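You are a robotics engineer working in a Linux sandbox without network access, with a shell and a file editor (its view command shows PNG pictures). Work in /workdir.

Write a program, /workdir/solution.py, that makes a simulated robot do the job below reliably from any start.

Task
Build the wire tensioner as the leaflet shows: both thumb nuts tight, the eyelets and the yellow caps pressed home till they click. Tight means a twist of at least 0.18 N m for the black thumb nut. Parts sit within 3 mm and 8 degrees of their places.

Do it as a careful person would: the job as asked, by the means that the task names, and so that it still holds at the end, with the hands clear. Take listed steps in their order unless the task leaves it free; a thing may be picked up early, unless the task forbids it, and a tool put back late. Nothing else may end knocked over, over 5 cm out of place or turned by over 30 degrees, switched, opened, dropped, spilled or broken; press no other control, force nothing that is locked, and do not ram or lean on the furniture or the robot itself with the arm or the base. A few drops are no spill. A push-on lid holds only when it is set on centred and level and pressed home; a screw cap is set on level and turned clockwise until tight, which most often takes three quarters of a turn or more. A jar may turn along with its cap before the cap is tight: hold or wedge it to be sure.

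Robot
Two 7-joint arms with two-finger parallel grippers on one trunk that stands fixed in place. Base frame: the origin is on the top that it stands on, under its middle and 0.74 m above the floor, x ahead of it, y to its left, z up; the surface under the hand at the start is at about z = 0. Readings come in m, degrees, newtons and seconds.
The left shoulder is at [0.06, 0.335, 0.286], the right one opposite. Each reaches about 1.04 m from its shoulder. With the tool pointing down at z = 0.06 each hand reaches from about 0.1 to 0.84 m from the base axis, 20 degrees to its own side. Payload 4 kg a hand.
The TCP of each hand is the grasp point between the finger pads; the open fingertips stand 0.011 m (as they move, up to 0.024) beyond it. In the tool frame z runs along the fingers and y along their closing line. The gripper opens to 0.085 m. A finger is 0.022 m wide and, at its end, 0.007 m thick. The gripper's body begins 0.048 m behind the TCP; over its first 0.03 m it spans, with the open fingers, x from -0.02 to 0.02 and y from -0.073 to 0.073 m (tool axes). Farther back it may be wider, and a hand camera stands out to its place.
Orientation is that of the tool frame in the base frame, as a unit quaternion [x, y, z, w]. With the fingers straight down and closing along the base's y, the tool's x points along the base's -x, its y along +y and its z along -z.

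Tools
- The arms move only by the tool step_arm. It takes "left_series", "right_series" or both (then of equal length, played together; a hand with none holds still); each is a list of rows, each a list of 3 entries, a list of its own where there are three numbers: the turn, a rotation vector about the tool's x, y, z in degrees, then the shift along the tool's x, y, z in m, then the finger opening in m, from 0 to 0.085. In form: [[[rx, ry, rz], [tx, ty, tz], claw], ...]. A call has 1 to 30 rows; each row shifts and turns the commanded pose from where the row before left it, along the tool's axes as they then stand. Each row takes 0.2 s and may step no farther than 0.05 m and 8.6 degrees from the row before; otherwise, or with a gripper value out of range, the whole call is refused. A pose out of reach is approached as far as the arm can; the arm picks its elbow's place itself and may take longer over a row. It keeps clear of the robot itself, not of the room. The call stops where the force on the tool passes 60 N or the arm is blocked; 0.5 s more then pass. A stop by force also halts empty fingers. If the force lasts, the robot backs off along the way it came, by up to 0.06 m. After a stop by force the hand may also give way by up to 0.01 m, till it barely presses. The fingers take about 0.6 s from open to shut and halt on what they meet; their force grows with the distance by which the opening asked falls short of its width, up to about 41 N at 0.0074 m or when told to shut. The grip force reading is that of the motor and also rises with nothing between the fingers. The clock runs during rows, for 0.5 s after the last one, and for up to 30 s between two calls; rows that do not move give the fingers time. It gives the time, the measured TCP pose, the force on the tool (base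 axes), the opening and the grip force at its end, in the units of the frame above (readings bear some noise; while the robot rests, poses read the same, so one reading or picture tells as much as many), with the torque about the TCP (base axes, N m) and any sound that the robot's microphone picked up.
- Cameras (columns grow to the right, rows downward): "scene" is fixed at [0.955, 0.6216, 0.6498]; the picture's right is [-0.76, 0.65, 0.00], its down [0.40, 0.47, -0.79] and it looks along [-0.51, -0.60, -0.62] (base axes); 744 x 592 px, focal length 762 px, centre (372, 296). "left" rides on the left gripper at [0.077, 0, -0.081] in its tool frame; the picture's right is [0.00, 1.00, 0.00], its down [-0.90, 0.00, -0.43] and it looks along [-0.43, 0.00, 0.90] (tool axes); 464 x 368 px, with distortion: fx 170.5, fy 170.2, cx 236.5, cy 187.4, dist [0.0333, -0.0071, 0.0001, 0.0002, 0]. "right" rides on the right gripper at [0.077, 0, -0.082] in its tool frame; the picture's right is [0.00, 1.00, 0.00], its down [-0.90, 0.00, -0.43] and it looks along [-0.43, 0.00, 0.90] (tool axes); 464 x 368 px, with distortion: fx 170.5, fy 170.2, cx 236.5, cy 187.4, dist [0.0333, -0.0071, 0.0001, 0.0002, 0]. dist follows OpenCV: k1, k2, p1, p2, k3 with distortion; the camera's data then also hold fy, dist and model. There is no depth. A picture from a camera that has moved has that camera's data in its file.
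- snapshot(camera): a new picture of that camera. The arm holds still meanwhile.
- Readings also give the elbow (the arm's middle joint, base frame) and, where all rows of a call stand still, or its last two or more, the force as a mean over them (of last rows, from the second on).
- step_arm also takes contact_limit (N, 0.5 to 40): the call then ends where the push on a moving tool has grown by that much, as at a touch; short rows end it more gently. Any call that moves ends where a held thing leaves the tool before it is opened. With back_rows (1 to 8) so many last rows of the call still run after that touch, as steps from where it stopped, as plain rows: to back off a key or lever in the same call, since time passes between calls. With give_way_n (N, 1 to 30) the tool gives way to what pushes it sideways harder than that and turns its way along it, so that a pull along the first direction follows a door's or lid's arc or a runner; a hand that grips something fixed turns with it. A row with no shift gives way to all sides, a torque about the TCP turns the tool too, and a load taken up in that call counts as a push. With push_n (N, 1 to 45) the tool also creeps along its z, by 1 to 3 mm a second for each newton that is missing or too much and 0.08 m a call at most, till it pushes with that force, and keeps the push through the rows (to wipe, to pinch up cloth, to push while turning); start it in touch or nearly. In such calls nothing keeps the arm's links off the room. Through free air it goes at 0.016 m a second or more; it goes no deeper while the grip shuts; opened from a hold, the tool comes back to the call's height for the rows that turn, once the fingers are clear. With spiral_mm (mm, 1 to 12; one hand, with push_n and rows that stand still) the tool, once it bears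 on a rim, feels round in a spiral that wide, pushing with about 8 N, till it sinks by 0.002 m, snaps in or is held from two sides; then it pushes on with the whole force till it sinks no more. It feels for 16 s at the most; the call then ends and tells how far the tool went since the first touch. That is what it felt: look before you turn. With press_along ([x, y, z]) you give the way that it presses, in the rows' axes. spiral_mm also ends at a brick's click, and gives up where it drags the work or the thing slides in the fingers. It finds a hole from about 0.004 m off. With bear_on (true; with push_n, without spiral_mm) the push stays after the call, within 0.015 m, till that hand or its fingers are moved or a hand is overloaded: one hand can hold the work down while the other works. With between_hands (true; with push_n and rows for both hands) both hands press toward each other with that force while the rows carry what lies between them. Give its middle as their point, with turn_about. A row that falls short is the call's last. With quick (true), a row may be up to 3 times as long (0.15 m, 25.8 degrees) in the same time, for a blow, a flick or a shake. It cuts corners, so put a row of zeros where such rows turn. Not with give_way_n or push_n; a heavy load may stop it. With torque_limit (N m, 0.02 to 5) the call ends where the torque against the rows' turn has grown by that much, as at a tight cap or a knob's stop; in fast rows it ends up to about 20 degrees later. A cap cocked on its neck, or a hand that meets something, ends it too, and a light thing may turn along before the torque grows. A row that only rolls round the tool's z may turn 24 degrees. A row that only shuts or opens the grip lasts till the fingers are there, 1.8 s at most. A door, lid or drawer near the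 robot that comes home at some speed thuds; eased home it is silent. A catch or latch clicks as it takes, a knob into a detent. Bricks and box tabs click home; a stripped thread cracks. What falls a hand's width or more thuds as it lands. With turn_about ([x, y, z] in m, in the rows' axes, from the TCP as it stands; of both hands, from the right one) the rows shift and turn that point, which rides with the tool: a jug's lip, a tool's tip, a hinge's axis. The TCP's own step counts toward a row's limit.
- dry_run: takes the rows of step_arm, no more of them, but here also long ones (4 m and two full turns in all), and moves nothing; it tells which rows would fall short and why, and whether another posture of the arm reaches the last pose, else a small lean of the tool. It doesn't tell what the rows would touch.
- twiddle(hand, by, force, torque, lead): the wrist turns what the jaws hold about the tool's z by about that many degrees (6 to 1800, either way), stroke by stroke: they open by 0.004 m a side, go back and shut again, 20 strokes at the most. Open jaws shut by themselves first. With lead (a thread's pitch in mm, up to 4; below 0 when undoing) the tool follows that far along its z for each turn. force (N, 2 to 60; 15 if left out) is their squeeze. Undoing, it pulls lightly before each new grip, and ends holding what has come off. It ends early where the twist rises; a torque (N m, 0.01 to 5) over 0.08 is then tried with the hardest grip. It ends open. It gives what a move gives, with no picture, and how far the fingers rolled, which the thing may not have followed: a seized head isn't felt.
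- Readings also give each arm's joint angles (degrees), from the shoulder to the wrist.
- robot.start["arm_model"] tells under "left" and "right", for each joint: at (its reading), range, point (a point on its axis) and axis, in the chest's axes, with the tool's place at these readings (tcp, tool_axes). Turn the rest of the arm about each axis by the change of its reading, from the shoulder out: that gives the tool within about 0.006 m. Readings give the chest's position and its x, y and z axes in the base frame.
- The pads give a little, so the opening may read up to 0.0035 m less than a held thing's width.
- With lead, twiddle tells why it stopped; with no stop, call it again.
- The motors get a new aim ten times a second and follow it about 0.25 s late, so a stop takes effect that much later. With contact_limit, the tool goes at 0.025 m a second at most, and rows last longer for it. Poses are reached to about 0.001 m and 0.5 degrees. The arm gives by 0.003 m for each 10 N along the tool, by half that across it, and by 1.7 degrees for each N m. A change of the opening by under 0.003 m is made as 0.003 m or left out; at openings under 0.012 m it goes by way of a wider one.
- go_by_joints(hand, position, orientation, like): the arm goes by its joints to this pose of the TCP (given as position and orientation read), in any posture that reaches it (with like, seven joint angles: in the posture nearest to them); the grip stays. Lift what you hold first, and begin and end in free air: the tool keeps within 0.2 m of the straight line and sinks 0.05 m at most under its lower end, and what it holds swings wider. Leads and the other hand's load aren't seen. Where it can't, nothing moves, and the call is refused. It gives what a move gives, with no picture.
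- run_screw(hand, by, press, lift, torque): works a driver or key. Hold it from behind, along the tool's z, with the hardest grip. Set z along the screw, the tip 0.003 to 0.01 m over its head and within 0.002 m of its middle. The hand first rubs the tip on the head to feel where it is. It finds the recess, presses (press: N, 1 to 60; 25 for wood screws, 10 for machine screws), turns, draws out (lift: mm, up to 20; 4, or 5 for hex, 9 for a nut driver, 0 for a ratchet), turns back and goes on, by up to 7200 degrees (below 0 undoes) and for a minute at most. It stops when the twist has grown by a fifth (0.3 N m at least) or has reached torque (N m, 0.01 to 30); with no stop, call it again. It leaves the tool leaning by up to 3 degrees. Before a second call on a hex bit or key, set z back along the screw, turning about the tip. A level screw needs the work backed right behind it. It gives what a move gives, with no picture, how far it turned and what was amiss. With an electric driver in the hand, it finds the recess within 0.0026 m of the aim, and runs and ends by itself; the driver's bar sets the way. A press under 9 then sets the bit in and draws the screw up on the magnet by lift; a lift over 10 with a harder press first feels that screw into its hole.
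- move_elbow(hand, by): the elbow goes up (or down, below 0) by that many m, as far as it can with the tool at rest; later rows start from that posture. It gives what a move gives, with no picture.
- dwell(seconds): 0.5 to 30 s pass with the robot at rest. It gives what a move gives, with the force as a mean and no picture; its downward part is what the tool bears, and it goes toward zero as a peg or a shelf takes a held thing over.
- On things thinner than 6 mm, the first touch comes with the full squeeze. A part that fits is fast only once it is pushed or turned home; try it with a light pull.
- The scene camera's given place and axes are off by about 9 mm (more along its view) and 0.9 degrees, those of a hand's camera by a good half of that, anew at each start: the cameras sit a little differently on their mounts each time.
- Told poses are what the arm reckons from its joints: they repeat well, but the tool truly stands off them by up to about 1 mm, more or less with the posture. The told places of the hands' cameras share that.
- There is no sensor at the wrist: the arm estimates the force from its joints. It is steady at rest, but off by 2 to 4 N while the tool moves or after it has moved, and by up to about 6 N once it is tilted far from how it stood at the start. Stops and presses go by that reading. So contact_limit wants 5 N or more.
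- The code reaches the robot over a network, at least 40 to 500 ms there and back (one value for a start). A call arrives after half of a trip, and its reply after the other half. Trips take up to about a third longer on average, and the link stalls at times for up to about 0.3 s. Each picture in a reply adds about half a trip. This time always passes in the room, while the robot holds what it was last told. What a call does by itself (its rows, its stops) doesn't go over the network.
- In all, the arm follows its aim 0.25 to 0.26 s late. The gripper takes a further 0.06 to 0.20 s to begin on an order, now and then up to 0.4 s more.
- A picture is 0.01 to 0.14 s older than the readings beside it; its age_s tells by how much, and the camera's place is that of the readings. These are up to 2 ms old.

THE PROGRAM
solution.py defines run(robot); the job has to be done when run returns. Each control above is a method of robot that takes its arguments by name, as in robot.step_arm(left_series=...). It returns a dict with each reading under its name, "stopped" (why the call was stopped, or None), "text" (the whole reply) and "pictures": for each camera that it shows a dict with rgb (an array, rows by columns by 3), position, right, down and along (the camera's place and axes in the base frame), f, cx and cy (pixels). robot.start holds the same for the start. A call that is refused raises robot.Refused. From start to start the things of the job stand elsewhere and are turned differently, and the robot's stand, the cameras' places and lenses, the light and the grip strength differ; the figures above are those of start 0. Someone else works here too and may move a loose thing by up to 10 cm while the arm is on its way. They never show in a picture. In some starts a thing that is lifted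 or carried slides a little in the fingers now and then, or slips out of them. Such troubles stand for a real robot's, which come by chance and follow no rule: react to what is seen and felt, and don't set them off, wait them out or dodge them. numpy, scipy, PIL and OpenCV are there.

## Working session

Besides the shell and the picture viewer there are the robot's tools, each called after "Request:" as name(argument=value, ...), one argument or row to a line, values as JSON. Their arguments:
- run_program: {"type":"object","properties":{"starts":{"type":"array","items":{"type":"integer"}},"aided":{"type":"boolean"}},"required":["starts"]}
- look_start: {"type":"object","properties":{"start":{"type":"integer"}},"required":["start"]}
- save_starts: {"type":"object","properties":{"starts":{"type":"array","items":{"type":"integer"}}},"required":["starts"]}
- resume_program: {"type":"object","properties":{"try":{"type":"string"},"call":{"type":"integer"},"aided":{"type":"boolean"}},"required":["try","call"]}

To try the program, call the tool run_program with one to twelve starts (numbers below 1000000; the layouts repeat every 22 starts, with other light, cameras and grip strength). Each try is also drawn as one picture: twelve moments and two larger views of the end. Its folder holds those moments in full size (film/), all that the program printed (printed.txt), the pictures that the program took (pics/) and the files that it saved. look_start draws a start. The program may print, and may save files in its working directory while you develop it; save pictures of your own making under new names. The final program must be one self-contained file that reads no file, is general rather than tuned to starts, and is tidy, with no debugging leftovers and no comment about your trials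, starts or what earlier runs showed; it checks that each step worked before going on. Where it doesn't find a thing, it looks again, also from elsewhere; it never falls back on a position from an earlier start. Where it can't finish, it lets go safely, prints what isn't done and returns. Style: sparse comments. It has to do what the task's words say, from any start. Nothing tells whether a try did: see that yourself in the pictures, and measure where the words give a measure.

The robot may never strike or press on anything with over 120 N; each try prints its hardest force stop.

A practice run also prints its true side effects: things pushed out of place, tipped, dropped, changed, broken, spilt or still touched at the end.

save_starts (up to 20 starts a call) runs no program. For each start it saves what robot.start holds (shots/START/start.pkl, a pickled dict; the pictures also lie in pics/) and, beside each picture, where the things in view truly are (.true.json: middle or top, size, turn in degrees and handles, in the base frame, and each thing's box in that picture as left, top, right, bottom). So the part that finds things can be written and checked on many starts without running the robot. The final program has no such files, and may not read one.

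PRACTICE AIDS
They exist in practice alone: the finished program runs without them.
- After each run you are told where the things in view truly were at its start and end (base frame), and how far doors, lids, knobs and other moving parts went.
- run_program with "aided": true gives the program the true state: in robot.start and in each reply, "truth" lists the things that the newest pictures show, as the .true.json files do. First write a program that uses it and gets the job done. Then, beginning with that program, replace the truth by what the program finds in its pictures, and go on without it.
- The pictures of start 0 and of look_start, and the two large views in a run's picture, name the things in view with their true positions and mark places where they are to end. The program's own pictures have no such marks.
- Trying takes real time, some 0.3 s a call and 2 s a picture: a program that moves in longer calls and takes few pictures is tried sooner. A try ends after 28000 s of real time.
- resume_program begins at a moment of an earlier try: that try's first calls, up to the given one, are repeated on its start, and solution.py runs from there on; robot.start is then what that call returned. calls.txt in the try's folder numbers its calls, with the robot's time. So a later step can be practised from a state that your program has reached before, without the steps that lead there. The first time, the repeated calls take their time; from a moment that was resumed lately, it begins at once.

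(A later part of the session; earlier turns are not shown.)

```bash
cd /workdir && cat src/b_vision.py
```

```text
# ---------------------------------------------------------------- vision

def shrunk(mask, size):
    return cv2.erode(mask.astype(np.uint8), np.ones((size, size), np.uint8)) > 0


class View:
    """One picture with its camera, sorted into table, plate, coloured things and black, grey or white ones.
    `mount` corrects the camera's told place."""

    def __init__(self, picture, mount=None):
        self.image = np.asarray(picture['rgb'], np.float32)
        self.told = frame_from(picture['position'], [picture['right'], picture['down'], picture['along']])
        self.focal = np.array([picture['f'], picture.get('fy', picture['f'])])
        self.centre = np.array([picture['cx'], picture['cy']])
        self.lens = np.array(picture.get('dist', np.zeros(5)), float)
        self.size = np.array(self.image.shape[1::-1])
        self.remount(np.zeros(6) if mount is None else mount)
        r, g, b = cv2.split(cv2.GaussianBlur(self.image, (0, 0), .6))
        tinted = .8 * np.maximum(g, b) - r > 8
        self.green, self.blue = tinted & (g > b), tinted & (b > 1.2 * g)
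        self.ground = self.green | self.blue
        self.warm = ~tinted & ((r - g > .12 * r + 8) | (g - b > .35 * g + 15) | (r - g > 18) & (b > g + 4))
        self.plain = ~tinted & ~self.warm

    def remount(self, mount):
        self.pose = self.told @ nudge(mount)
        self.eye = self.pose[:3, 3]

    def project(self, points, pose=None):
        local = carry(inv(self.pose if pose is None else pose), points)
        x, y = np.moveaxis(local[..., :2] / np.maximum(local[..., 2:], 1e-6), -1, 0)
        k1, k2, p1, p2 = self.lens[:4]
        r2 = x * x + y * y
        radial = 1 + k1 * r2 + k2 * r2 * r2
        bent = np.stack([x * radial + 2 * p1 * x * y + p2 * (r2 + 2 * x * x),
                         y * radial + p1 * (r2 + 2 * y * y) + 2 * p2 * x * y], -1)
        return np.where(r2[..., None] < 4.5, bent * self.focal + self.centre, -1e4)

    def shows(self, pixels, border=2):
        return ((pixels > border) & (pixels < self.size - 1 - border)).all(-1)

    def on_plane(self, pixels, z):
        matrix = np.array([[self.focal[0], 0, self.centre[0]], [0, self.focal[1], self.centre[1]], [0, 0, 1]])
        flat = cv2.undistortPoints(np.asarray(pixels, float).reshape(-1, 1, 2), matrix, self.lens)[:, 0]
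        rays = np.c_[flat, np.ones(len(flat))] @ self.pose[:3, :3].T
        return self.eye + rays * (z - self.eye[2]) / np.minimum(rays[:, 2:], -1e-3)

    def read(self, image, points):
        """The image's values where the points appear, and whether they do."""
        pixels = self.project(points)
        column, row = np.clip(pixels.round().astype(int), 0, self.size - 1).T
        return image[row, column], self.shows(pixels)

    def shape(self, prisms, pose):
        """The pixels that a part covers."""
        shape = np.zeros(self.ground.shape, np.uint8)
        for prism in prisms:
            top = rim(prism, LIGHT)[:, :3]
            pixels = self.project(carry(pose, np.vstack([top, top - (0, 0, prism[6] - prism[5])])))
            cv2.fillConvexPoly(shape, cv2.convexHull(pixels.round().astype(np.int32)), 1)
        return shape > 0

    def margin(self, kind, pose):
        """The pixels just inside the contour of a part."""
        shape = self.shape(kind.prisms, pose)
        return (shape > shrunk(shape, 17)) & shrunk(self.plain if kind.colour == 'plain' else self.warm, 5)

    def whiteness(self, mask):
        table = np.median(self.image[self.green][:, 1]) if self.green.any() else 140.
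        return np.percentile(self.image[mask][:, 0], 70) / min(255, 1.7 * table)

    def edges(self, outline, pose, reach, any_tone=False):
        """For each outline sample in view: its point, the edge found across it, the edge's normal, a weight."""
        normals = outline[:, 3:6] @ pose[:3, :3].T
        facing = ((self.eye - carry(pose, outline[:, :3])) * normals).sum(1) > 0
        local = outline[:, :3] - np.outer(facing * outline[:, 6], (0, 0, 1))
        points = carry(pose, local)
        pixels = self.project(points)
        along = self.project(points + 1e-4 * np.cross(pose[:3, 2], normals)) - pixels
        across = along[:, ::-1] * (1, -1) / (norm(along, axis=1, keepdims=True) + 1e-12)
        across *= np.sign(((self.project(points + 1e-4 * normals) - pixels) * across).sum(1, keepdims=True))
        offsets = np.arange(-reach - 1.5, reach + 1.51, .25)
        lines = (pixels[:, None] + offsets[:, None] * across[:, None]).astype(np.float32)
        profile = cv2.remap(self.image, lines[..., 0], lines[..., 1], cv2.INTER_CUBIC)
        steps = profile[:, :-8] - profile[:, 8:]
        steps = norm(steps, axis=2) if any_tone else (steps * outline[:, None, 7:]).sum(2)
        peak = steps.argmax(1)
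        inner = np.clip(peak, 2, steps.shape[1] - 3)
        before, at, after = (steps[np.arange(len(steps)), inner + k] for k in (-2, 0, 2))
        offset = offsets[4:-4][inner] + .25 * (before - after) / np.minimum(before - 2 * at + after, -1e-6)
        weight = (peak == inner) * (at > 14) * np.where(facing & (outline[:, 6] > 0), .5, 1.)
        seen = self.shows(pixels, reach + 2)
        return local[seen], (pixels + offset[:, None] * across)[seen], across[seen], weight[seen]


def fit(views, outline, pose, reaches, free=(0, 1, 5), calibrate=False, any_tone=False):
    """Slides and turns `pose` in its own plane till the outline lies on the pictures' edges.
    Returns the pose, the share of the outline that was found there and, if asked, the cameras' mount."""
    free = list(free) + (list(range(6, 12)) if calibrate else [])
    state = np.zeros(12)
    stiffness = np.array([30, 30, 30, 3, 3, 3] * 2)[free]

    def misfit(values):
        placed = pose @ nudge(values[:6])
        if calibrate:
            for view in views:
                view.remount(values[6:])
        return np.concatenate([((view.project(carry(placed, points)) - found) * across).sum(1)
                               for view, (points, found, across, _) in zip(views, edges)])

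    for reach in reaches:
        edges = [view.edges(outline, pose @ nudge(state[:6]), reach, any_tone) for view in views]
        weight = np.concatenate([edge[3] for edge in edges])
        errors = misfit(state)
        slopes = np.array([(misfit(state + 1e-5 * np.eye(12)[k]) - errors) / 1e-5 for k in free])
        change = np.zeros(len(free))
        for _ in range(6):
            pull = slopes * weight / (1 + ((errors + change @ slopes) / max(.3, reach / 3 - .3)) ** 2)
            change = -np.linalg.solve(pull @ slopes.T + np.diag(stiffness ** 2), pull @ errors)
        state[free] += change
        errors = misfit(state)
    support = ((weight > 0) & (abs(errors) < .7)).sum() / max(len(weight), len(outline) / 2)
    return (pose @ nudge(state[:6]), support) + ((state[6:],) if calibrate else ())


def best_match(views, tests, layers, turns):
    """Tries a flat pose everywhere on the table. `tests` gives two masks of a view; a layer is (height, points,
    evidence), where `evidence` turns the numbers of views that pass each test at a place into a score."""
    cell, pad = 8 * MM, 48
    xs, ys = np.arange(-.4, 1.4, cell), np.arange(-.9, .9, cell)
    x, y = grid(xs, ys)
    counts = {height: np.zeros((2, len(x)), np.float32) for height, _, _ in layers}
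    for view in views:
        masks = np.dstack(tests(view))
        for height in counts:
            values, seen = view.read(masks, np.c_[x, y, np.full(len(x), height)])
            counts[height] += values.T * seen
    maps = [np.pad(evidence(*counts[height]).astype(np.float32).reshape(len(ys), -1), pad)
            for height, _, evidence in layers]
    best_score, best_pose = -np.inf, None
    for yaw in turns:
        score = 0
        for layer, (_, points, _) in zip(maps, layers):
            for i, j in (points @ frame(yaw=yaw)[:2, :2].T / cell).round().astype(int) + pad:
                score = score + layer[j:j + len(ys), i:i + len(xs)]
        k = score.argmax()
        if score.flat[k] > best_score:
            best_score, best_pose = score.flat[k], frame(x[k], y[k], 0, yaw)
    return best_pose, best_score / sum(len(points) for _, points, _ in layers)


def patch(xs, ys):
    return np.c_[tuple(grid(xs, ys))] * MM


ON_PLATE = patch(np.linspace(-138, 138, 10), np.linspace(-63, 63, 5))
OFF_PLATE = np.vstack([patch(np.linspace(-140, 140, 10), [-88, 88]), patch([-163, 163], np.linspace(-65, 65, 5))])


def find_plate(views):
    """The plate's rough pose, up to half a turn, or None."""
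    layers = [(PLATE_TOP, ON_PLATE, lambda green, blue: np.sign(blue - green)),
              (PLATE_TOP, OFF_PLATE, lambda green, blue: np.sign(green - blue))]
    pose, score = best_match(views, lambda view: (view.green, view.blue), layers, np.arange(0, 180, 3))
    return pose if score > .25 else None


def plate_has_left(view, plate):
    def showing(mask, points, height=PLATE_TOP):
        points = carry(plate, np.c_[points, np.full(len(points), height)])
        values, seen = view.read(mask, points)
        return values & seen & (norm(points - view.eye, axis=1) < min(.45, 2.5 * view.eye[2]))

    right = showing(view.blue, ON_PLATE).sum() + showing(view.green, OFF_PLATE).sum()
    wrong = showing(view.green, ON_PLATE).sum() + (showing(view.blue, OFF_PLATE) & showing(view.blue, OFF_PLATE, 0)).sum()
    return wrong > 3 + .06 * right


def find_leaflet(views):
    """The middle of the stand's front edge, x pointing to its back, or None. No ray through its face
    can have reached the table, and the table shows in front of it and on both sides."""
    def tests(view):
        blue = cv2.blur(view.blue.astype(np.float32), (25, 25))
        light = view.image[..., 2] > 90
        paper = cv2.blur((view.plain & light).astype(np.float32), (25, 25))
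        return view.green | view.blue & (paper < .03), light & (paper > .1) & (blue > .02)

    half, slope = LEAFLET_WIDTH / 2, np.radians(LEAFLET_SLOPE)
    across = np.linspace(12 - half, half - 12, 12)
    layers = [(0., patch([-12, -30], across), lambda free, printed: np.sign(free) - .3)]
    for up in (12, 60, 140, 220):
        back, height = up * np.cos(slope), round(up * np.sin(slope)) * MM
        layers += [(height, patch([back], across), lambda free, printed: np.where(free, -2, np.sign(printed))),
                   (height, patch([back - 8, back + 8], [-half - 14, half + 14]), lambda free, printed: np.sign(free))]
    pose, score = best_match(views, tests, layers, np.arange(0, 360, 4))
    if score < .3:
        return None
    foot = rim(block(20, 0, 40, LEAFLET_WIDTH, 0, 0), LIGHT, 120)
    foot[:, 2] = foot[:, 0] * np.tan(slope)
    near = [view for view in views if gap(view.pose, pose) < .7]
    return fit(near, foot[foot[:, 3] <= 0], pose, (10, 6, 3, 2))[0] if near else pose


@dataclass(eq=False)
class Thing:
    """A loose part, or with no kind anything else that lies on the table."""
    kind: str
    colour: str
    pose: np.ndarray
    prisms: list
    seen_from: float
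    whiteness: float
    support: float = 0.
    felt: bool = False
    doubt: float = 0.

    @property
    def stands(self):
        return self.pose[2, 2] > .9

    @property
    def is_raised(self):
        return self.pose[2, 3] > PLATE_TOP / 3

    def covers(self, other):
        inside = distance_to([(self.pose, self.prisms, 0)], raised(other.pose, 4 * MM)[:3, 3]) < 0
        alike = self.colour == other.colour
        reach = .75 * KINDS[other.kind].length if alike and other.kind and other.colour != 'plain' else 0
        return gap(self.pose, other.pose) < max(16, reach) * MM or inside and alike

    def merge(self, new):
        """Keeps the better of two sightings."""
        if self.kind and not new.kind:
            better = new.seen_from < min(.8 * self.seen_from, .25)
        else:
            better = new.seen_from < max(1.15 * self.seen_from, .3) or new.kind and not self.kind
        if better:
            if not (self.felt and new.kind in LOOKALIKE):
                self.kind, self.prisms = new.kind, new.prisms
            self.colour, self.pose, self.seen_from, self.support = new.colour, new.pose, new.seen_from, new.support
        self.whiteness = min(self.whiteness, new.whiteness)
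        return self


def colour_of(pixels):
    r, g, b = np.moveaxis(pixels, -1, 0)
    hue = (g - b) / np.maximum(r - b, 1)
    return np.select([hue > .62, hue > .22, g < .55 * r], ['yellow', 'orange', 'red'], 'pink')


def match(view, name, place, whiteness):
    """The part whose outline fits best about a place, or None. A pad passes for a disc."""
    kind, found = KINDS[name], []
    if name == 'pad' or kind.colour == 'plain' and (name == 'nut') != (whiteness < .38):
        return None
    for yaw in [-yaw_of(place)] if kind.is_round else range(0, 360, 30 if name == 'eyelet' else 90):
        start = place @ frame(yaw=yaw) @ frame(4 * MM * (name == 'eyelet'))
        pose, support = fit([view], kind.outline, start, (4, 3, 2, 1.5), (0, 1) if kind.is_round else (0, 1, 5))
        if support > (.5 if kind.colour == 'plain' else .15) and gap(pose, start) < 12 * MM:
            found.append(Thing(name, kind.colour, pose, kind.prisms, gap(place, view.pose), whiteness, support))
    return best_of(found)


def best_of(things):
    return max(filter(None, things), key=lambda thing: thing.support, default=None)


def identify(view, colour, whiteness, contour, ground):
    """The thing that a blob shows, by the outline that fits it best."""
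    corners = view.on_plane(contour, ground + 6 * MM)[:, :2]
    (x, y), sides, angle = cv2.minAreaRect((corners / MM).astype(np.float32))
    pose = frame(x * MM, y * MM, ground, angle)
    away = gap(pose, view.pose)
    if away > .75 or view.eye[2] < .4 * away:
        return None
    blur = 3 * away / view.focal[0] / MM
    slant = norm(pose[:2, 3] - view.eye[:2]) / view.eye[2]
    found = []
    for name, kind in KINDS.items():
        spread = blur + slant * kind.height / MM
        if (kind.colour == colour and .7 * kind.length - blur < max(sides) < 1.25 * kind.length + spread
                and .7 * kind.width - blur < min(sides) < 1.3 * kind.width + spread):
            found.append(match(view, name, pose, whiteness))
    if min(sides) > 10 + blur and max(sides) < 190:
        found.append(Thing(None, colour, pose, [block(0, 0, *sides, 0, 22 if max(sides) > 70 else 14)], away, whiteness))
    return best_of(found)


def sight(view, ground_at, known=()):
    """All things that stand out whole against the table or the plate, once the known ones are cut away."""
    rest = shrunk(~np.any([view.shape(thing.prisms, thing.pose) for thing in known], axis=0), 5) if known else True
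    things = []
    for mask, is_warm in ((view.warm & rest, True), (view.plain & shrunk(~view.warm, 3) & rest, False)):
        contours, tree = cv2.findContours(mask.astype(np.uint8), cv2.RETR_CCOMP, cv2.CHAIN_APPROX_NONE)
        for contour, links in zip(contours, tree[0] if contours else ()):
            if links[3] >= 0 or not 8 <= len(contour) < 900 or not view.shows(contour).all():
                continue
            blob = cv2.drawContours(np.zeros(mask.shape, np.uint8), [contour], 0, 1, -1) > 0
            ground = ground_at(view.on_plane(contour.mean(0), PLATE_TOP)[0])
            if (view.ground if ground else view.green)[shrunk(~blob, 5) > shrunk(~blob, 11)].mean() < .4:
                continue
            pixels = view.image[blob & mask]
            chroma = pixels[:, 0] - pixels[:, 1:].min(1)
            colour = str(colour_of(pixels[chroma >= np.median(chroma)].mean(0))) if is_warm else 'plain'
            things.append(identify(view, colour, view.whiteness(blob & mask), contour, ground))
    return list(filter(None, things))


def seek(view, name, ground_at):
    """Parts of one kind near the camera, also where they touch other things or lie on them."""
    name = 'disc' if name in LOOKALIKE else name
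    kind, span = KINDS[name], np.arange(-250, 250) * MM
    x, y = grid(span, span)
    points = np.c_[x, y, 0 * x] + (*view.eye[:2], kind.height + 6 * MM)
    family = view.plain if kind.colour == 'plain' else view.warm
    mask = family if kind.colour == 'plain' else family & (colour_of(view.image) == kind.colour)
    flat = binary_fill_holes(np.all(view.read(mask, points), axis=0).reshape(len(span), -1))
    cores = cv2.distanceTransform(flat.astype(np.uint8), cv2.DIST_L2, 5) > .38 * kind.width
    things = []
    for contour in cv2.findContours(cores.astype(np.uint8), cv2.RETR_EXTERNAL, cv2.CHAIN_APPROX_NONE)[0]:
        middle, sides, angle = cv2.minAreaRect(contour)
        if min(sides) > .6 * kind.width:
            continue
        pixel = view.project(points[0] + np.r_[middle, 0] * MM)
        ground, best = ground_at(view.on_plane(pixel, PLATE_TOP)[0]), None
        for z in ground + np.array([0, 6, 12, 18]) * MM:
            place = frame(*view.on_plane(pixel, z + kind.height)[0, :2], z, angle)
            shape = view.shape(kind.prisms, place)
            thing = family[shape].mean() > .5 and match(view, name, place, view.whiteness(shape))
            if thing and thing.support > (best.support + .2 if best else .45):
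                best = thing
        things.append(best)
    return list(filter(None, things))



def drawn_cap(view, pose, pixel):
    """A cap's shading and silhouette in the 41 by 41 pixels round a pixel."""
    top, bottom, hole = (((view.project(carry(pose, ring(0, 0, radius, z, LIGHT)[:, :3])) - pixel + 20.5) * 5).astype(np.int32)
                         for radius, z in ((8, 14), (8, 0), (3, 0)))
    side, end = (.7, 1.) if abs(pose[2, 2]) > .5 else (1., .75)
    faces = [(bottom, end), (hole, .45 * end)] if (view.eye - pose[:3, 3]) @ pose[:3, 2] < 0 else [(top, end)]
    drawing = np.zeros((205, 205, 2), np.float32)
    for face, shade in [(cv2.convexHull(np.vstack([top, bottom])), side)] + faces:
        cv2.fillConvexPoly(drawing, face, (shade, 1))
    return cv2.split(cv2.GaussianBlur(drawing, (0, 0), 3.5)[2::5, 2::5])


def toppled_cap(view, cap, ground):
    """The pose of a cap that lies on its side or stands on its head; None if it stands as it should."""
    def crop(image):
        return cv2.getRectSubPix(image.astype(np.float32), (41, 41), tuple(pixel))

    yellow = view.warm & (colour_of(view.image) == 'yellow') & view.shape([cylinder(0, 0, 16, 0, 16)], cap.pose)
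    if yellow.sum() < 50:
        return None
    pixel = np.argwhere(yellow).mean(0)[::-1]
    red, usable = crop(view.image[..., 0]), crop(~shrunk(~yellow, 5) | view.ground & ~shrunk(~yellow, 13)) > .5
    lies = frame(*view.on_plane(pixel, ground + 8 * MM)[0], [0, 0, *range(0, 360, 6)], [0, 180] + [90] * 60)
    lies = lies @ frame(z=-7 * MM)
    errors = []
    for pose in lies:
        shaded, whole = drawn_cap(view, pose, pixel)
        terms = np.dstack([shaded, 1 - whole, *np.gradient(shaded), np.hypot(*np.gradient(whole)), cv2.Laplacian(shaded, -1)])
        errors.append(norm(terms[usable] @ np.linalg.lstsq(terms[usable], red[usable], rcond=None)[0] - red[usable]))
    return lies[np.argmin(errors)] if min(errors) < .9 * errors[0] else None
```

```bash
cd /workdir && cat src/c_arm.py src/d_bench.py
```

```text
# ---------------------------------------------------------------- the arms

class Chain:
    """An arm's joints (radians), from the robot's own description of them. Works on whole arrays of postures."""
    MIDDLE = np.radians([0, 45, 0, 80, 0, 60, 0])
    LEEWAY = np.radians([150, 70, 90, 61, 140, 50, 156])

    def __init__(self, model, chest):
        self.zero = np.radians(model['at'])
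        self.limits = np.radians(model['range']).T
        self.points = carry(chest, np.array(model['point']))
        self.axes = np.array(model['axis']) @ chest[:3, :3].T
        self.axes /= norm(self.axes, axis=1, keepdims=True)
        self.crosses = np.array([np.cross(np.eye(3), axis) for axis in self.axes])
        self.tool = chest @ frame_from(model['tcp'], model['tool_axes'])
        self.shoulder = self.points[1]
        limbs = np.diff([*self.points[1::2], self.tool[:3, 3]], axis=0)
        self.lengths = norm(limbs, axis=1)
        self.signs = np.ones(7)
        self.signs[::2] = np.sign((self.axes[::2] * np.vstack([(0, 0, 1), limbs])).sum(1))
        self.flange = self.tool[:3, :3]
        for axis, angle in zip('zyzyzyz', self.zero * self.signs):
            self.flange = Rotation.from_euler(axis, -angle).as_matrix() @ self.flange

    def forward(self, q):
        """The tool's pose, and each joint's point and axis."""
        T = np.tile(np.eye(4), (len(q), 1, 1))
        points, axes = np.empty((2, len(q), 7, 3))
        for i, cross in enumerate(self.crosses):
            angle = (q[:, i] - self.zero[i])[:, None, None]
            points[:, i], axes[:, i] = T[:, :3, :3] @ self.points[i] + T[:, :3, 3], T[:, :3, :3] @ self.axes[i]
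            T[:, :3, :3] = T[:, :3, :3] @ (np.eye(3) + np.sin(angle) * cross + (1 - np.cos(angle)) * cross @ cross)
            T[:, :3, 3] = points[:, i] - T[:, :3, :3] @ self.points[i]
        return T @ self.tool, points, axes

    def settle(self, q, goals, rounds=4):
        """The least change of the postures that reaches the poses; NaN where it doesn't."""
        for _ in range(rounds):
            T, points, axes = self.forward(q)
            rotation = Rotation.from_matrix(goals[..., :3, :3] @ T[:, :3, :3].transpose(0, 2, 1)).as_rotvec()
            error = np.c_[goals[..., :3, 3] - T[:, :3, 3], rotation]
            slopes = np.dstack([np.cross(axes, T[:, None, :3, 3] - points), axes])
            change = slopes @ np.linalg.solve(slopes.transpose(0, 2, 1) @ slopes + 1e-5 * np.eye(6), error[..., None])
            q = q + change[..., 0].clip(-.4, .4)
        return np.where(norm(error, axis=1, keepdims=True) < 3e-3, q, np.nan)

    def posture(self, goals):
        """The postures with the elbow up."""
        upper, fore, hand = self.lengths
        x, y, z = (goals[:, :3, 3] - hand * goals[:, :3, 2] - self.shoulder).T
        bend = np.arccos(np.clip((x * x + y * y + z * z - upper ** 2 - fore ** 2) / (2 * upper * fore), -1, .99))
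        lean = np.arctan2(np.hypot(x, y), z) - np.arctan2(fore * np.sin(bend), upper + fore * np.cos(bend))
        swing = np.arctan2(y, x)
        forearm = Rotation.from_euler('ZY', np.c_[swing, lean + bend]).as_matrix()
        W = forearm.transpose(0, 2, 1) @ goals[:, :3, :3] @ self.flange.T
        wrist = np.c_[np.arctan2(W[:, 1, 2], W[:, 0, 2]), np.arccos(W[:, 2, 2].clip(-1, 1)),
                      np.arctan2(W[:, 2, 1], -W[:, 2, 0])]
        return self.settle(np.c_[swing, lean, 0 * swing, bend, wrist] * self.signs, goals)

    def strain(self, q):
        """How awkward each posture is; infinite near a joint's end or with the wrist stretched out."""
        used = abs(q - self.MIDDLE) / self.LEEWAY
        strain = (used ** 4).sum(1) + .5 * used[:, 6] ** 2 + 4 * np.exp(-(q[:, 5] / .45) ** 2)
        return np.where((used < 1).all(1), strain, np.inf)

    def follow(self, q, poses):
        """The postures through which the robot takes the arm along the poses, or None where it can't."""
        trail = [q]
        for pose in poses:
            q = self.settle(q[None], pose, 3)[0]
            within = (abs(q) < np.maximum(self.limits[1] - .06, abs(trail[-1]) + .002)).all()
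            if not within or q[5] < min(.14, trail[0][5] - .05):
                return None
            trail.append(q)
        return np.array(trail[1:])

    def spheres(self, q, hand):
        """Centres and radii of spheres that cover the hand and the limbs."""
        T, points, _ = self.forward(q)
        shoulder, elbow, wrist = points[:, 1:2], points[:, 3:4], points[:, 5:6]
        upper, fore = np.linspace(.35, 1, 5)[:, None], np.linspace(.2, 1, 5)[:, None]
        centres = np.hstack([carry(T, hand[:, :3]), shoulder + upper * (elbow - shoulder), elbow + fore * (wrist - elbow)])
        return centres, np.r_[hand[:, 3], [.065] * 5, [.056] * 5]

    def solids(self, q):
        T, points, _ = self.forward(q[None])
        solids = [(T[0], [cylinder(0, 0, 48, -360, -130), block(24, 0, 160, 150, -190, 25)], 20 * MM)]
        for start, (x, y, z), length in zip(points[0, 1::2], np.diff(points[0, 1::2], axis=0), self.lengths):
            limb = frame(*start, *np.degrees([np.arctan2(y, x), np.arctan2(np.hypot(x, y), z)]))
            solids.append((limb, [cylinder(0, 0, 55, -45, length / MM + 50)], 15 * MM))
        return solids


def hand_spheres(opening):
    """Rows of x, y, z and radius in the tool's frame."""
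    half, tip = opening / 2 / MM, tip_length(opening) / MM
    side = ([(x, half + 3.5, tip - 3.5, 3.5) for x in (-8, 0, 8)]
            + [(x, half + 7, tip - z, 7) for x in (-5, 5) for z in (12, 22, 32)]
            + [(x, half + 15, tip - 46, 14) for x in (-7, 7)]
            + [(0, 32 + half / 2, -52, 22), (0, 50, -80, 25), (42, 20, -165, 38)])
    middle = [(0, 0, -68, 24), (-36, 0, -97, 27), (0, 0, -112, 44), (50, 0, -100, 24), (84, 0, -95, 28),
              (0, 0, -160, 51), (0, 0, -210, 51), (0, 0, -260, 51)]
    return np.vstack([side, np.multiply(side, (1, -1, 1, 1)), middle]) * MM


def line(start, goal, stride=40 * MM):
    count = int(np.ceil(max(gap(start, goal) / stride, norm(turn(start, goal)) / 7.5, 1)))
    return [between(start, goal, k / count) for k in range(1, count + 1)]


def aloft(pose):
    return raised(pose, max(.22 - pose[2, 3], 0))


@dataclass
class Load:
    """A part in the hand: its pose in the tool's frame, and pixels that it covered when it was taken."""
    kind: str
    grip: Grip
    pose: np.ndarray
    opening: float
    pixels: np.ndarray = None


class Arm:
    """`pose` is where the tool is measured to be, `aim` where the rows so far have sent it."""

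    def __init__(self, robot, side):
        self.robot, self.side = robot, side
        start = robot.start
        self.chain = Chain(start['arm_model'][side], frame_from(start['chest position'], start['chest axes']))
        self.mount = np.zeros(6)
        self.load = self.parking = None
        self.clicked = False
        self.read(start)
        self.claw = min(self.opening, .085)
        self.first_view = View(start['pictures'][side])
        self.camera = inv(self.pose) @ self.first_view.told

    def read(self, reply):
        axes = Rotation.from_quat(reply[self.side + '_orientation']).as_matrix().T
        self.pose = self.aim = frame_from(reply[self.side + '_position'], axes)
        self.joints = np.radians(reply[self.side + '_joint angles'])
        self.force, self.opening = np.array(reply[self.side + '_ft_force']), reply[self.side + '_opening']
        self.stopped = reply.get('stopped')
        heard = ' '.join(text for text in reply.get('text', '').splitlines() if text.startswith('heard'))
        if 'snap' in heard or 'pop' in heard:
            self.clicked = heard.rfind('snap') > heard.rfind('pop')

    def call(self, control, **arguments):
        try:
            reply = getattr(self.robot, control)(**arguments)
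        except self.robot.Refused as refusal:
            raise Retry(f'{control} was refused: {refusal}') from None
        self.read(reply)
        return reply

    def view(self):
        return View(self.robot.snapshot(camera=self.side)['pictures'][self.side], self.mount)

    def held_in(self, view):
        """The kind of the held part and its pose when the picture was taken, in a list."""
        return [(self.load.kind, view.told @ inv(self.camera) @ self.load.pose)] if self.load else []

    def rows(self, poses):
        return [[turn(a, b).round(5).tolist(), (inv(a) @ b)[:3, 3].round(7).tolist(), self.claw]
                for a, b in zip([self.aim, *poses], poses)]

    def play(self, poses, **options):
        rows = self.rows(poses)
        for first in range(0, len(rows), 30):
            self.call('step_arm', **{self.side + '_series': rows[first:first + 30]}, **options)
            if self.stopped:
                break
        else:
            self.aim = poses[-1]
        if self.has_lost_load():
            raise Retry(f'the {self.load.kind} slipped out of the fingers')

    def has_lost_load(self):
        return self.load and self.opening < .6 * self.load.opening

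    def allows(self, poses):
        rows = self.rows(poses[::-(len(poses) // 31 + 1)][::-1])
        return 'short' not in self.robot.dry_run(**{self.side + '_series': rows})['text']

    def is_at(self, goal, within=2.5 * MM):
        return gap(self.pose, goal) < within and norm(turn(self.pose, goal)) < 1.5

    def move(self, goal, within=2.5 * MM):
        """Goes straight through free air, and mends what it misses."""
        for _ in range(3):
            self.play(line(self.aim, goal))
            self.aim = between(self.aim, self.pose, .6 if self.is_at(goal) else 1)
            if self.stopped or self.is_at(goal, within):
                break
        if self.stopped or not self.is_at(goal):
            raise Retry(f'the {self.side} hand did not get there: {self.stopped or "out of reach"}')

    def feel(self, goal):
        """Goes slowly toward the goal, as far as the first touch."""
        start = self.aim
        self.play(line(start, goal, 3 * MM), contact_limit=6)
        if self.stopped:
            way = goal[:3, 3] - start[:3, 3]
            self.aim = between(start, goal, (self.pose - start)[:3, 3] @ way / (way @ way))

    def dab(self, place):
        """Hops to above the place and presses lightly on it; returns how far below it the tool got."""
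        above = raised(place, 3 * MM)
        clear = raised(self.aim, above[2, 3] - self.aim[2, 3])
        self.play([clear, clear, above, above, raised(place, -4 * MM)])
        return place[2, 3] - self.pose[2, 3]

    def search(self, place, depth, dabs):
        """Dabs ever farther round the place till the held part sinks that deep, then lets the hole centre it."""
        for k in range(dabs):
            x, y = .8 * MM * np.sqrt(k) * np.array([np.cos(2.4 * k), np.sin(2.4 * k)])
            if self.dab(frame(x, y) @ place) > depth:
                self.play([frame(*(self.pose - self.aim)[:3, 3] - (0, 0, 3 * MM)) @ self.aim])
                return True
        return False

    def press(self, force, floor):
        """Pushes down, giving way sideways, till something clicks home; then eases off without pulling."""
        start = self.force
        for _ in range(24):
            if self.clicked or self.force[2] > force or self.pose[2, 3] < floor:
                break
            sideways = np.clip(.2 * (self.force - start)[:2], -.8, .8)
            self.play([frame(*sideways * MM, -2 * MM) @ self.aim])
            if self.stopped:
                return
        self.play([raised(self.aim, max(self.pose[2, 3] - self.aim[2, 3] - MM, 0))])

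    def set_claw(self, claw):
        self.claw = claw
        self.play([self.aim])

    def let_go(self):
        opening, self.load = self.load.grip.opening, None
        self.set_claw(opening)

    def hand(self):
        """Spheres round the hand and what it holds."""
        if not self.load:
            return hand_spheres(max(self.opening, self.claw))
        kind = KINDS[self.load.kind]
        points = kind.outline[::3, :3] * (1, 1, .5)
        radii = np.full(len(points), kind.height / 2 + 2 * MM)
        return np.vstack([hand_spheres(self.load.grip.width), np.c_[carry(self.load.pose, points), radii]])

    def lift_elbow(self):
        upright = self.chain.posture(self.pose[None])[0]
        elbows = self.chain.forward(np.array([self.joints, upright]))[1][:, 3]
        if norm(elbows[0] - elbows[1]) > .07:
            self.call('move_elbow', hand=self.side, by=.2)

    def swing(self, posture):
        """Goes by the joints, well above the table."""
        goal = self.chain.forward(posture[None])[0][0]
        self.move(aloft(self.pose))
        self.call('go_by_joints', hand=self.side, position=goal[:3, 3].tolist(), like=np.degrees(posture).tolist(),
                  orientation=Rotation.from_matrix(goal[:3, :3]).as_quat().tolist())

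    def unwind(self):
        """Takes the usual posture where the arm stands twisted."""
        upright = self.chain.posture(aloft(self.pose)[None])[0]
        upright[6] = np.clip(upright[6] + 2 * np.pi * np.round((self.joints[6] - upright[6]) / 2 / np.pi), -2.7, 2.7)
        if np.isfinite(upright).all() and abs(self.joints - upright)[:6].max() > np.radians(70):
            self.swing(upright)

    def path(self, postures):
        """Tool poses, a row apart, as the joints go straight from one posture to the next."""
        poses = []
        for a, b in zip(postures, postures[1:]):
            fine = self.chain.forward(np.linspace(a, b, 300))[0]
            fine[:, 2, 3] = np.maximum(fine[:, 2, 3], np.linspace(fine[0, 2, 3], fine[-1, 2, 3], 300))
            rows = np.cumsum(np.maximum(gap(fine[:-1], fine[1:]) / .04, norm(turn(fine[:-1], fine[1:]), axis=1) / 7))
            marks = np.linspace(0, rows[-1], int(rows[-1]) + 2)[1:]
            poses += poses[-1:] + list(fine[1:][np.searchsorted(rows, marks - 1e-9)])
        return poses


# ---------------------------------------------------------------- what is known of the table

ARM_BASES = np.array([(.06, .335), (.06, -.335)])
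ROBOT = [(frame(), [cylinder(0, 0, 48, 0, 110), block(-22, 0, 176, 60, 82, 108)], 6 * MM),
         (frame(-.015, 0, .1, pitch=-15.7), [cylinder(0, 0, 26, 0, 650)], 15 * MM),
         (frame(), [cylinder(*base / MM, 47, 0, 300) for base in ARM_BASES], 12 * MM)]


class Bench:
    def __init__(self):
        self.plate = self.leaflet = self.sought = None
        self.lever = LEVER_SEAT
        self.things, self.fitted = [], []
        self.slack = 0.
        x, y = grid(np.arange(-.2, 1.08, .025), np.arange(-.7, .71, .025))
        self.cells = np.c_[x, y, 0 * x]
        self.unseen = np.ones(len(x))
        self.bare = np.zeros(len(x), bool)
        self.footholds = list(ARM_BASES)

    def seat(self, step):
        base = self.plate @ self.lever if step.on_lever else self.plate
        return base @ (self.lever if step.kind == 'lever' else step.seat)

    def fixtures(self):
        """The robot's own body, the leaflet and the wall behind it."""
        if self.leaflet is None:
            return ROBOT
        face = self.leaflet @ frame(pitch=-LEAFLET_SLOPE)
        wall = frame(yaw=90 * round(yaw_of(self.leaflet) / 90))
        wall = wall @ frame(max(self.leaflet[:2, 3] @ wall[:2, 0] + LEAFLET_DEPTH * MM, (ARM_BASES @ wall[:2, 0]).max() + .11))
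        return ROBOT + [(face, [block(LEAFLET_FACE / 2, 0, LEAFLET_FACE, LEAFLET_WIDTH, -5, 0)], 12 * MM - self.slack),
                        (self.leaflet, [block(LEAFLET_DEPTH / 2, 0, LEAFLET_DEPTH, LEAFLET_WIDTH, 0, 4)], 8 * MM - self.slack),
                        (wall, [block(1000, 0, 2000, 6000, -100, 3000)], 10 * MM)]

    def solids(self, without=None):
        """Everything to keep clear of; `slack` comes off the margins where a part is hemmed in."""
        solids = [(thing.pose, thing.prisms, MM + .008 * thing.seen_from - self.slack)
                  for thing in self.things if thing is not without]
        if self.plate is not None:
            solids += [(self.plate, PLATE, .5 * MM)]
            solids += [(self.seat(step), KINDS[step.kind].prisms, 0) for step in self.fitted]
        return solids + self.fixtures()

    def ground_at(self, point):
        on_plate = self.plate is not None and distance_to([(self.plate, PLATE[:1], 0)], point * (1, 1, 0)) < 3 * MM
        return PLATE_TOP if on_plate else 0.

    def is_loose(self, thing, view, held):
        """Whether a sighting is neither of the plate's own, nor of the robot's, nor of a held or fitted part."""
        is_sought = self.wanted(self.sought) and thing.kind == ('disc' if self.sought == 'pad' else self.sought)
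        if distance_to(self.fixtures(), thing.pose[:3, 3]) < 0 or thing.is_raised and not is_sought:
            return False
        ray = np.linspace(raised(thing.pose, thing.prisms[0][6] / 2)[:3, 3], view.eye, 120)
        parts = held + [(step.kind, self.seat(step)) for step in self.fitted]
        alike = [(pose, KINDS[kind].prisms, 0) for kind, pose in parts if KINDS[kind].colour == thing.colour or not thing.kind]
        return distance_to(alike, ray).min() > (6 if thing.is_raised else 2) * MM

    def sightings(self, view, held):
        """The loose things in a picture; a part that has gone missing is also sought where it touches others."""
        things = sight(view, self.ground_at)
        if self.wanted(self.sought):
            touching = [new for new in seek(view, self.sought, self.ground_at)
                        if not any(thing.kind and thing.covers(new) for thing in things)]
            things = sight(view, self.ground_at, touching) + touching
        return [thing for thing in things if self.is_loose(thing, view, held)]

    def note(self, view, held):
        """Brings the list of things up to date; returns those that the picture shows."""
        shown = []
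        for new in self.sightings(view, held):
            same = [old for old in self.things if old not in shown and old.covers(new)]
            if same:
                new = min(same, key=lambda old: gap(old.pose, new.pose)).merge(new)
            else:
                self.things.append(new)
            shown.append(new)

        def bare(points, size):
            values, seen = view.read(shrunk(view.ground, size), points)
            seen &= norm(points - view.eye, axis=-1) < min(.55, 1.9 * view.eye[2])
            return values & seen, seen

        def is_stale(old):
            return (bare(raised(old.pose, 5 * MM)[None, :3, 3], 7)[0][0]
                    or any(new.kind and new.seen_from < .3 and old.covers(new) for new in shown))

        empty, seen = bare(self.cells, 11)
        self.unseen *= np.where(empty, 0, np.where(seen, .6, 1))
        self.bare |= empty
        self.things = [thing for thing in self.things if thing in shown or not is_stale(thing)]
        self.sort_lookalikes()
        return shown

    def wanted(self, kind):
        return sum(step.kind == kind and step not in self.fitted for step in STEPS)

    def of_kind(self, kind):
        return [thing for thing in self.things if thing.kind == kind]

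    def sort_lookalikes(self):
        """Steel looks darker than a pad from some side or other; the grip tells for sure."""
        unsure = sorted((thing for thing in self.things if thing.kind in LOOKALIKE and not thing.felt),
                        key=lambda thing: thing.whiteness)
        discs = self.wanted('disc') - sum(thing.felt for thing in self.of_kind('disc'))
        pads = self.wanted('pad') - sum(thing.felt for thing in self.of_kind('pad'))
        for i, thing in enumerate(unsure):
            whole = len(unsure) >= discs + pads or min(discs, pads) <= 0
            thing.kind = 'disc' if (i < discs if whole else thing.whiteness < .9) else 'pad'
            thing.prisms = KINDS[thing.kind].prisms

    def lies_free(self, thing):
        feet = carry(thing.pose, KINDS[thing.kind].outline[:, :3] * (1, 1, 0))
        return thing.support > .55 and thing.stands and distance_to(self.solids(thing)[:-len(self.fixtures())], feet).min() > 0

    def free_spots(self, radius):
        """Places seen bare, with that much room, between things that are known to stand on the table."""
        cells = self.cells[self.bare]
        cells = cells[Delaunay(self.footholds).find_simplex(cells[:, :2]) >= 0]
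        room = distance_to(self.solids(), cells + (0, 0, 5 * MM))
        return cells[room > min(radius, room.max() - 10 * MM)]
```

```bash
cd /workdir && sed -n 1,340p src/e_job.py
```

```text
# ---------------------------------------------------------------- getting about

NO_HAND = np.empty((0, 4))


def approach(poses, step=None):
    """Where the hand starts straight down and where it works; on the table, first where it stops to look."""
    if step:
        return np.stack([raised(poses, max(step.entry + 10 * MM, 25 * MM)), poses])
    return np.stack([raised(poses @ frame(z=-40 * MM), 40 * MM), raised(poses, 25 * MM), poses])


class Pilot:
    """Moves one arm at a time clear of everything known, the other one parked."""

    def __init__(self, robot, bench):
        self.bench = bench
        self.arms = [Arm(robot, side) for side in ('left', 'right')]
        self.shunned = []
        self.choose_parking()

    def other(self, arm):
        return self.arms[arm is self.arms[0]]

    def is_parked(self, arm):
        return arm.is_at(arm.parking)

    def around(self, arm, radii, swings, heights, tilts=(0,)):
        """Tool poses round the arm's shoulder, the camera outward; swings count toward the arm's own side."""
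        radius, swing, z, tilt = grid(radii, swings, heights, tilts)
        x, y, _ = arm.chain.shoulder
        swing = swing * np.sign(y)
        return tool_frame(x + radius * np.cos(np.radians(swing)), y + radius * np.sin(np.radians(swing)), z, swing, tilt)

    def choose_parking(self):
        for arm in self.arms:
            poses = self.around(arm, [.33], [50, 35, 20, 10, 0, -10], [.25, .33, .41])
            centres, radii = arm.chain.spheres(arm.chain.posture(poses), hand_spheres(.085))
            room = (distance_to(self.bench.fixtures(), centres) - radii).min(1)
            liking = poses[:, 1, 3] * np.sign(arm.chain.shoulder[1]) - .3 * poses[:, 2, 3] + 50 * np.minimum(room, .02)
            arm.parking = poses[liking.argmax()]

    def room(self, arm, postures, hand, others, without=None):
        """Each posture's distance from the nearest obstacle, and from the table."""
        centres, radii = arm.chain.spheres(postures, hand)
        solids = self.bench.solids(without) + self.other(arm).chain.solids(others)
        if without:
            solids.append((without.pose, without.prisms, 0))
        return (distance_to(solids, centres) - radii).min(1), (centres[..., 2] - radii).min(1)

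    def effort(self, arm, stages, opening, target=None):
        """How awkward it is to go through each column of poses; infinite where it can't be done."""
        other = self.other(arm)
        postures = arm.chain.posture(stages.reshape(-1, 4, 4)).reshape(len(stages), -1, 7)
        effort = np.max([arm.chain.strain(q) for q in postures], axis=0)
        able = np.isfinite(effort)
        if able.any():
            room, height = np.reshape(self.room(arm, postures[:, able].reshape(-1, 7), hand_spheres(opening),
                                                other.chain.posture(other.parking[None])[0], target), (2, len(stages), -1))
            tight = (1 - np.minimum(room / (15 * MM), 1)).sum(0)
            effort[able] += np.where(np.minimum(room, height).min(0) > 0, .7 * tight, np.inf)
        for side, pose in self.shunned:
            if side == arm.side:
                effort += 3 * ((gap(pose, stages) < .03) & (abs(stages - pose).max((2, 3)) < .3)).any(0)
        return effort

    def grip_efforts(self, arm, poses, choices, step=None, target=None):
        """The effort of each grip (rows) on a part at each pose (columns)."""
        efforts = np.empty((len(choices), len(poses)))
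        for opening in {grip.opening for grip in choices}:
            alike = [i for i, grip in enumerate(choices) if grip.opening == opening]
            tools = np.concatenate([poses @ choices[i].pose for i in alike])
            efforts[alike] = self.effort(arm, approach(tools, step), opening, target).reshape(len(alike), -1)
        return efforts

    def look_down(self, arm, pose):
        """Goes above the pose, turned as little as lets the camera see the plate steeply."""
        heading, tilt, rise = grid(yaw_of(pose) + np.arange(-180, 180, 30), [-30, -15, 0, 15, 30, 40], [.055, .11])
        poses = tool_frame(*pose[:2, 3], pose[2, 3] + rise, heading, tilt)
        dislike = norm(turn(pose, poses), axis=1) / 20 + 20 * rise + np.maximum(-tilt, 0) / 2
        self.travel(arm, poses[np.argmin(self.effort(arm, poses[None], arm.opening) + dislike)])

    def clearance(self, arm, sweeps):
        """The least room along each run of postures."""
        room = np.min(self.room(arm, sweeps.reshape(-1, 7), arm.hand(), self.other(arm).joints), axis=0)
        return room.reshape(sweeps.shape[:-1]).min(-1)

    def detours(self, arm, start, end, need):
        """Grows a tree of clear steps from either end; gives the ways on which the two meet."""
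        def nearest(postures, branches):
            tips = np.array([branch[-1] for branch in branches])
            index = norm(postures[:, None] - tips, axis=2).argmin(1)
            clear = self.clearance(arm, np.linspace(postures, tips[index], 16, axis=1)) > need
            return [branches[i] + [posture] for i, posture in zip(index[clear], postures[clear])], np.flatnonzero(clear)

        chain, random = arm.chain, np.random.default_rng(len(self.shunned))
        open_air = chain.posture(self.around(arm, [.32, .45], np.arange(-75, 46, 15), [.2, .34]))
        lowest = chain.forward(np.array([start, end]))[0][:, 2, 3].min()
        trees = [[start]], [[end]]
        for growing, other in [trees, trees[::-1]] * 10:
            open_air[:, 6] = random.uniform(*sorted([start[6], end[6]]), len(open_air))
            nearby = [growing[i][-1] for i in random.integers(len(growing), size=70)]
            aims = np.vstack([open_air[::2], nearby + random.normal(0, (.07, .1, 0, .14, .1, .14, .2), (70, 7))])
            aims = aims[np.isfinite(chain.strain(aims)) & (chain.forward(aims)[0][:, 2, 3] > lowest)]
            grown = nearest(aims, growing)[0]
            if grown:
                growing += grown
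                ways = [grown[i] + rest[-2::-1] for rest, i in zip(*nearest(np.array([way[-1] for way in grown]), other))]
                for way in sorted(ways, key=lambda way: norm(np.diff(way, axis=0), axis=1).sum())[:6]:
                    yield way if growing is trees[0] else way[::-1]

    def clear_route(self, arm, goal, onward):
        """Tries ways through the joints' space: straight, over the top, then round about."""
        chain, others, refusals = arm.chain, self.other(arm).joints, 0
        start, end = chain.settle(arm.joints[None], arm.pose)[0], chain.posture(goal[None])[0]
        if not np.isfinite([start, end]).all():
            return None
        need = min(self.clearance(arm, start[None]), np.clip(self.clearance(arm, end[None]), 0, 15 * MM)) - 3 * MM
        plain = [[start, end]] + [[start, chain.settle(start[None], raised(arm.pose, height), 8)[0],
                                   chain.posture(raised(goal, height)[None])[0], end] for height in (.05, .12, .2)]
        for route in concatenated(plain, self.detours(arm, start, end, need)):
            poses = arm.path(route) if np.isfinite(route).all() else None
            trail = chain.follow(arm.joints, poses + onward) if poses else None
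            if trail is None or onward and self.room(arm, trail[len(poses):], NO_HAND, others)[0].min() < -10 * MM:
                continue
            trail = np.vstack([arm.joints, trail[:len(poses)]])
            if self.clearance(arm, np.linspace(trail[:-1], trail[1:], 5).reshape(-1, 7)) > min(need, max(need - 5 * MM, 0)):
                if arm.allows(poses + onward):
                    return poses
                refusals += 1
                if refusals == 4:
                    break
        return None

    def travel(self, arm, goal, then=None):
        """Takes the hand through free air to the goal, such that it can `then` go straight on."""
        if not self.is_parked(self.other(arm)):
            self.park(self.other(arm))
        self.fly(arm, goal, [] if then is None else line(goal, then))

    def swing_over(self, arm, goal):
        posture = arm.chain.posture(aloft(goal)[None])[0]
        sweep = np.linspace(arm.chain.settle(arm.joints[None], aloft(arm.pose), 8)[0], posture, 60)
        if np.isfinite(sweep).all() and self.clearance(arm, sweep) > 10 * MM:
            arm.swing(posture)

    def fly(self, arm, goal, onward):
        try:
            poses = self.clear_route(arm, goal, onward)
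            for remedy in (arm.lift_elbow, lambda: self.swing_over(arm, goal), arm.unwind):
                if poses is None:
                    remedy()
                    poses = self.clear_route(arm, goal, onward)
            if poses is None:
                raise Retry(f'no clear way for the {arm.side} arm')
            arm.play(poses)
            arm.aim = arm.pose
            if arm.stopped or gap(arm.pose, goal) > .02:
                raise Retry(f'the {arm.side} arm was held up: {arm.stopped}')
            if not arm.is_at(goal):
                arm.move(goal)
            arm.lift_elbow()
        except Retry:
            self.shunned.append((arm.side, goal))
            raise

    def park(self, arm):
        self.rise(arm)
        self.fly(arm, arm.parking, [])

    def rise(self, arm):
        """Straight up, till the hand is above everything on the table."""
        hand = arm.hand()
        short = .07 - (carry(arm.pose, hand[:, :3])[:, 2] - hand[:, 3]).min()
        if short > 5 * MM:
            arm.move(raised(arm.pose, short))


# ---------------------------------------------------------------- the job

# At first these parts only settle a little into their place: by at least this much more than beside it.
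SHALLOW = {'pad': .7 * MM, 'nut': 1.3 * MM, 'eyelet': MM}
SLACKS = (0., 3 * MM, 6 * MM)


@dataclass
class Pick:
    arm: Arm
    thing: Thing
    grip: Grip
    turn: np.ndarray
    direct: bool
    effort: float

    @property
    def pose(self):
        return self.thing.pose @ self.turn @ self.grip.pose


class Builder:
    def __init__(self, robot):
        self.robot, self.bench = robot, Bench()
        self.pilot = Pilot(robot, self.bench)
        self.arms = self.pilot.arms
        self.plate_moved = False
        self.lost_at = self.searched = None
        self.shown, self.clicked = [], []
        self.tries, self.slides, self.turned = Counter(), Counter(), Counter()

    # ---- looking

    def look(self, arm):
        view = arm.view()
        self.plate_moved |= self.bench.plate is not None and plate_has_left(view, self.bench.plate)
        self.shown = self.bench.note(view, arm.held_in(view))
        return view

    def scene(self):
        return View(self.robot.snapshot(camera='scene')['pictures']['scene'])

    def survey(self, found, focus, spread=.45):
        """Looks from place after place, each showing the most of what is unseen near the focus."""
        bench, views, options = self.bench, [], []
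        for arm in self.arms:
            poses = self.pilot.around(arm, [.3, .42, .54, .66], np.arange(-100, 61, 20), [.16, .26], [-15, 0, 25])
            for pose in poses[self.pilot.effort(arm, poses[None], .085) < 2.5]:
                eye = pose @ arm.camera
                pixels = arm.first_view.project(bench.cells, eye)
                near = norm(bench.cells - eye[:3, 3], axis=1) < min(.5, 1.7 * eye[2, 3])
                options.append((arm, pose, near & arm.first_view.shows(pixels, 15) & (pixels[:, 1] < 210)))
        away = np.where(distance_to(bench.fixtures(), bench.cells) > 0, norm(bench.cells - focus, axis=1), np.inf)
        for k in range(16):
            if found(views) or not options:
                break
            likely = np.exp(-(away / min(spread + .04 * k, .45)) ** 2)
            gains = [(bench.unseen * likely)[cells].sum() / (1 + gap(arm.pose, pose) + self.pilot.is_parked(arm))
                     for arm, pose, cells in options]
            arm, pose, _ = options.pop(int(np.argmax(gains)))
            with suppress(Retry):
                self.pilot.travel(arm, pose)
                views.append(self.look(arm))
        return views

    def views_of_plate(self, arm, place):
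        """Pictures from all round the wrist's range."""
        heading, tilt, away = grid(np.arange(0, 360, 15), [0, 20], [.25, .32])
        poses = tool_frame(*place[:3, 3], heading, tilt) @ frame(.18 * away - .077, 0, .081 - away)
        effort = self.pilot.effort(arm, poses[None], .085) + 5 * away
        rolls = np.degrees(arm.chain.posture(poses)[:, 6])
        views = []
        for i, roll in enumerate(np.array([115, 40, -40, -115]) * (1 if arm.joints[6] > 0 else -1)):
            choice = np.where(np.isfinite(effort), effort + abs(rolls - roll) / 15 + abs(tilt - 20 * (i % 2)) / 20, np.inf)
            if np.isfinite(choice.min()):
                effort[choice.argmin()] = np.inf
                with suppress(Retry):
                    self.pilot.travel(arm, poses[choice.argmin()])
                    views.append(arm.view())
        return views

    def locate_plate(self, arm, rough, calibrate=False):
        """Finds the plate exactly, and on it how the hand's camera sits."""
        self.bench.plate = rough
        views = self.views_of_plate(arm, rough)
        rough = find_plate(views) if views else None
        if rough is None:
            raise Retry('the plate is not to be seen')
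        tries = [fit(views, PLATE_OUTLINE, rough @ frame(yaw=yaw), (12, 8, 5, 3, 2, 1.5, 1.5), calibrate=calibrate)
                 for yaw in (0, 180)]
        plate, support, *mount = max(tries, key=lambda result: result[1])
        if support < .4:
            raise Retry('the plate is not to be made out')
        self.bench.plate, self.plate_moved = plate, False
        arm.mount = mount[0] if mount else arm.mount
        for view in views:
            view.remount(arm.mount)
            self.bench.note(view, arm.held_in(view))
        return views

    def follow_plate(self, arm):
        """A picture for work on the plate, which is measured anew in it."""
        view, bench = self.look(arm), self.bench
        beside_hand = shrunk(view.image.max(2) > 70, 5) | shrunk(view.ground, 3)
        outline = PLATE_OUTLINE[view.read(beside_hand, carry(bench.plate, PLATE_OUTLINE[:, :3]))[0]]
        plate, support = fit([view], outline, bench.plate, (12, 6, 3, 1.5))
        if self.plate_moved or support < .35:
            self.plate_moved = True
            raise Retry('the plate is not where it was')
        bench.plate = plate
        if any(step.kind == 'lever' for step in bench.fitted):
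            lever, support = fit([view], KINDS['lever'].outline, plate @ LEVER_SEAT, (3, 2, 1.5))
            bench.lever = inv(plate) @ lever if support > .3 else bench.lever
        return view

    def find_plate_again(self, arm):
        rough = find_plate([self.scene(), arm.view()])
        self.locate_plate(arm, self.bench.plate if rough is None else rough)

    def miss(self, kind, place):
        """Notes where a part was last, so that a fresh search begins there."""
        self.bench.sought, self.lost_at, self.searched = kind, place, None

    def get_bearings(self):
        bench = self.bench
        views = [self.scene()] + [arm.first_view for arm in self.arms]
        bench.leaflet = find_leaflet(views)
        self.pilot.choose_parking()
        for arm in self.arms:
            arm.unwind()
            arm.lift_elbow()
        views += self.survey(lambda more: find_plate(views + more) is not None, (.4, 0, 0))
        bench.plate = find_plate(views)
        if bench.plate is None:
            raise Retry('the plate is not to be seen')
        for arm in self.arms:
            views += self.locate_plate(arm, bench.plate, calibrate=True)
            arm.first_view.remount(arm.mount)
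        leaflet = find_leaflet(views)
        bench.leaflet = bench.leaflet if leaflet is None else leaflet
        self.survey(lambda _: all(len(bench.of_kind(kind)) >= bench.wanted(kind) for kind in KINDS), bench.plate[:3, 3])
        bench.footholds += [thing.pose[:2, 3] for thing in bench.things if thing.kind] + [bench.plate[:2, 3]]

    # ---- taking and putting down

    def seat_efforts(self, arm, step, choices):
        seats = self.bench.seat(step) @ KINDS[step.kind].turns
        return self.pilot.grip_efforts(arm, seats, choices, step) + max(self.tries[arm, step] - 1, 0)

    def picks(self, step):
        """The easiest ways to take each part to the seat, or else to a place from which that is easy."""
        bench, kind = self.bench, KINDS[step.kind]
        onward = {arm: self.seat_efforts(arm, step, kind.fitting).min(1) + [grip.penalty for grip in kind.fitting]
                  for arm in self.arms}
        detour = 2.5 + min(efforts.min() for efforts in onward.values())
        for thing, arm, direct in product(bench.of_kind(step.kind), self.arms, (True, False)):
            choices = kind.fitting if direct else kind.moving
            if direct and not bench.lies_free(thing):
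                continue
            turns, dislike = (kind.turns, 0) if thing.stands else (TUMBLES, 4 - 4 * TUMBLES[:, 2, 2])
            efforts = self.pilot.grip_efforts(arm, thing.pose @ turns, choices, target=thing) + dislike
```

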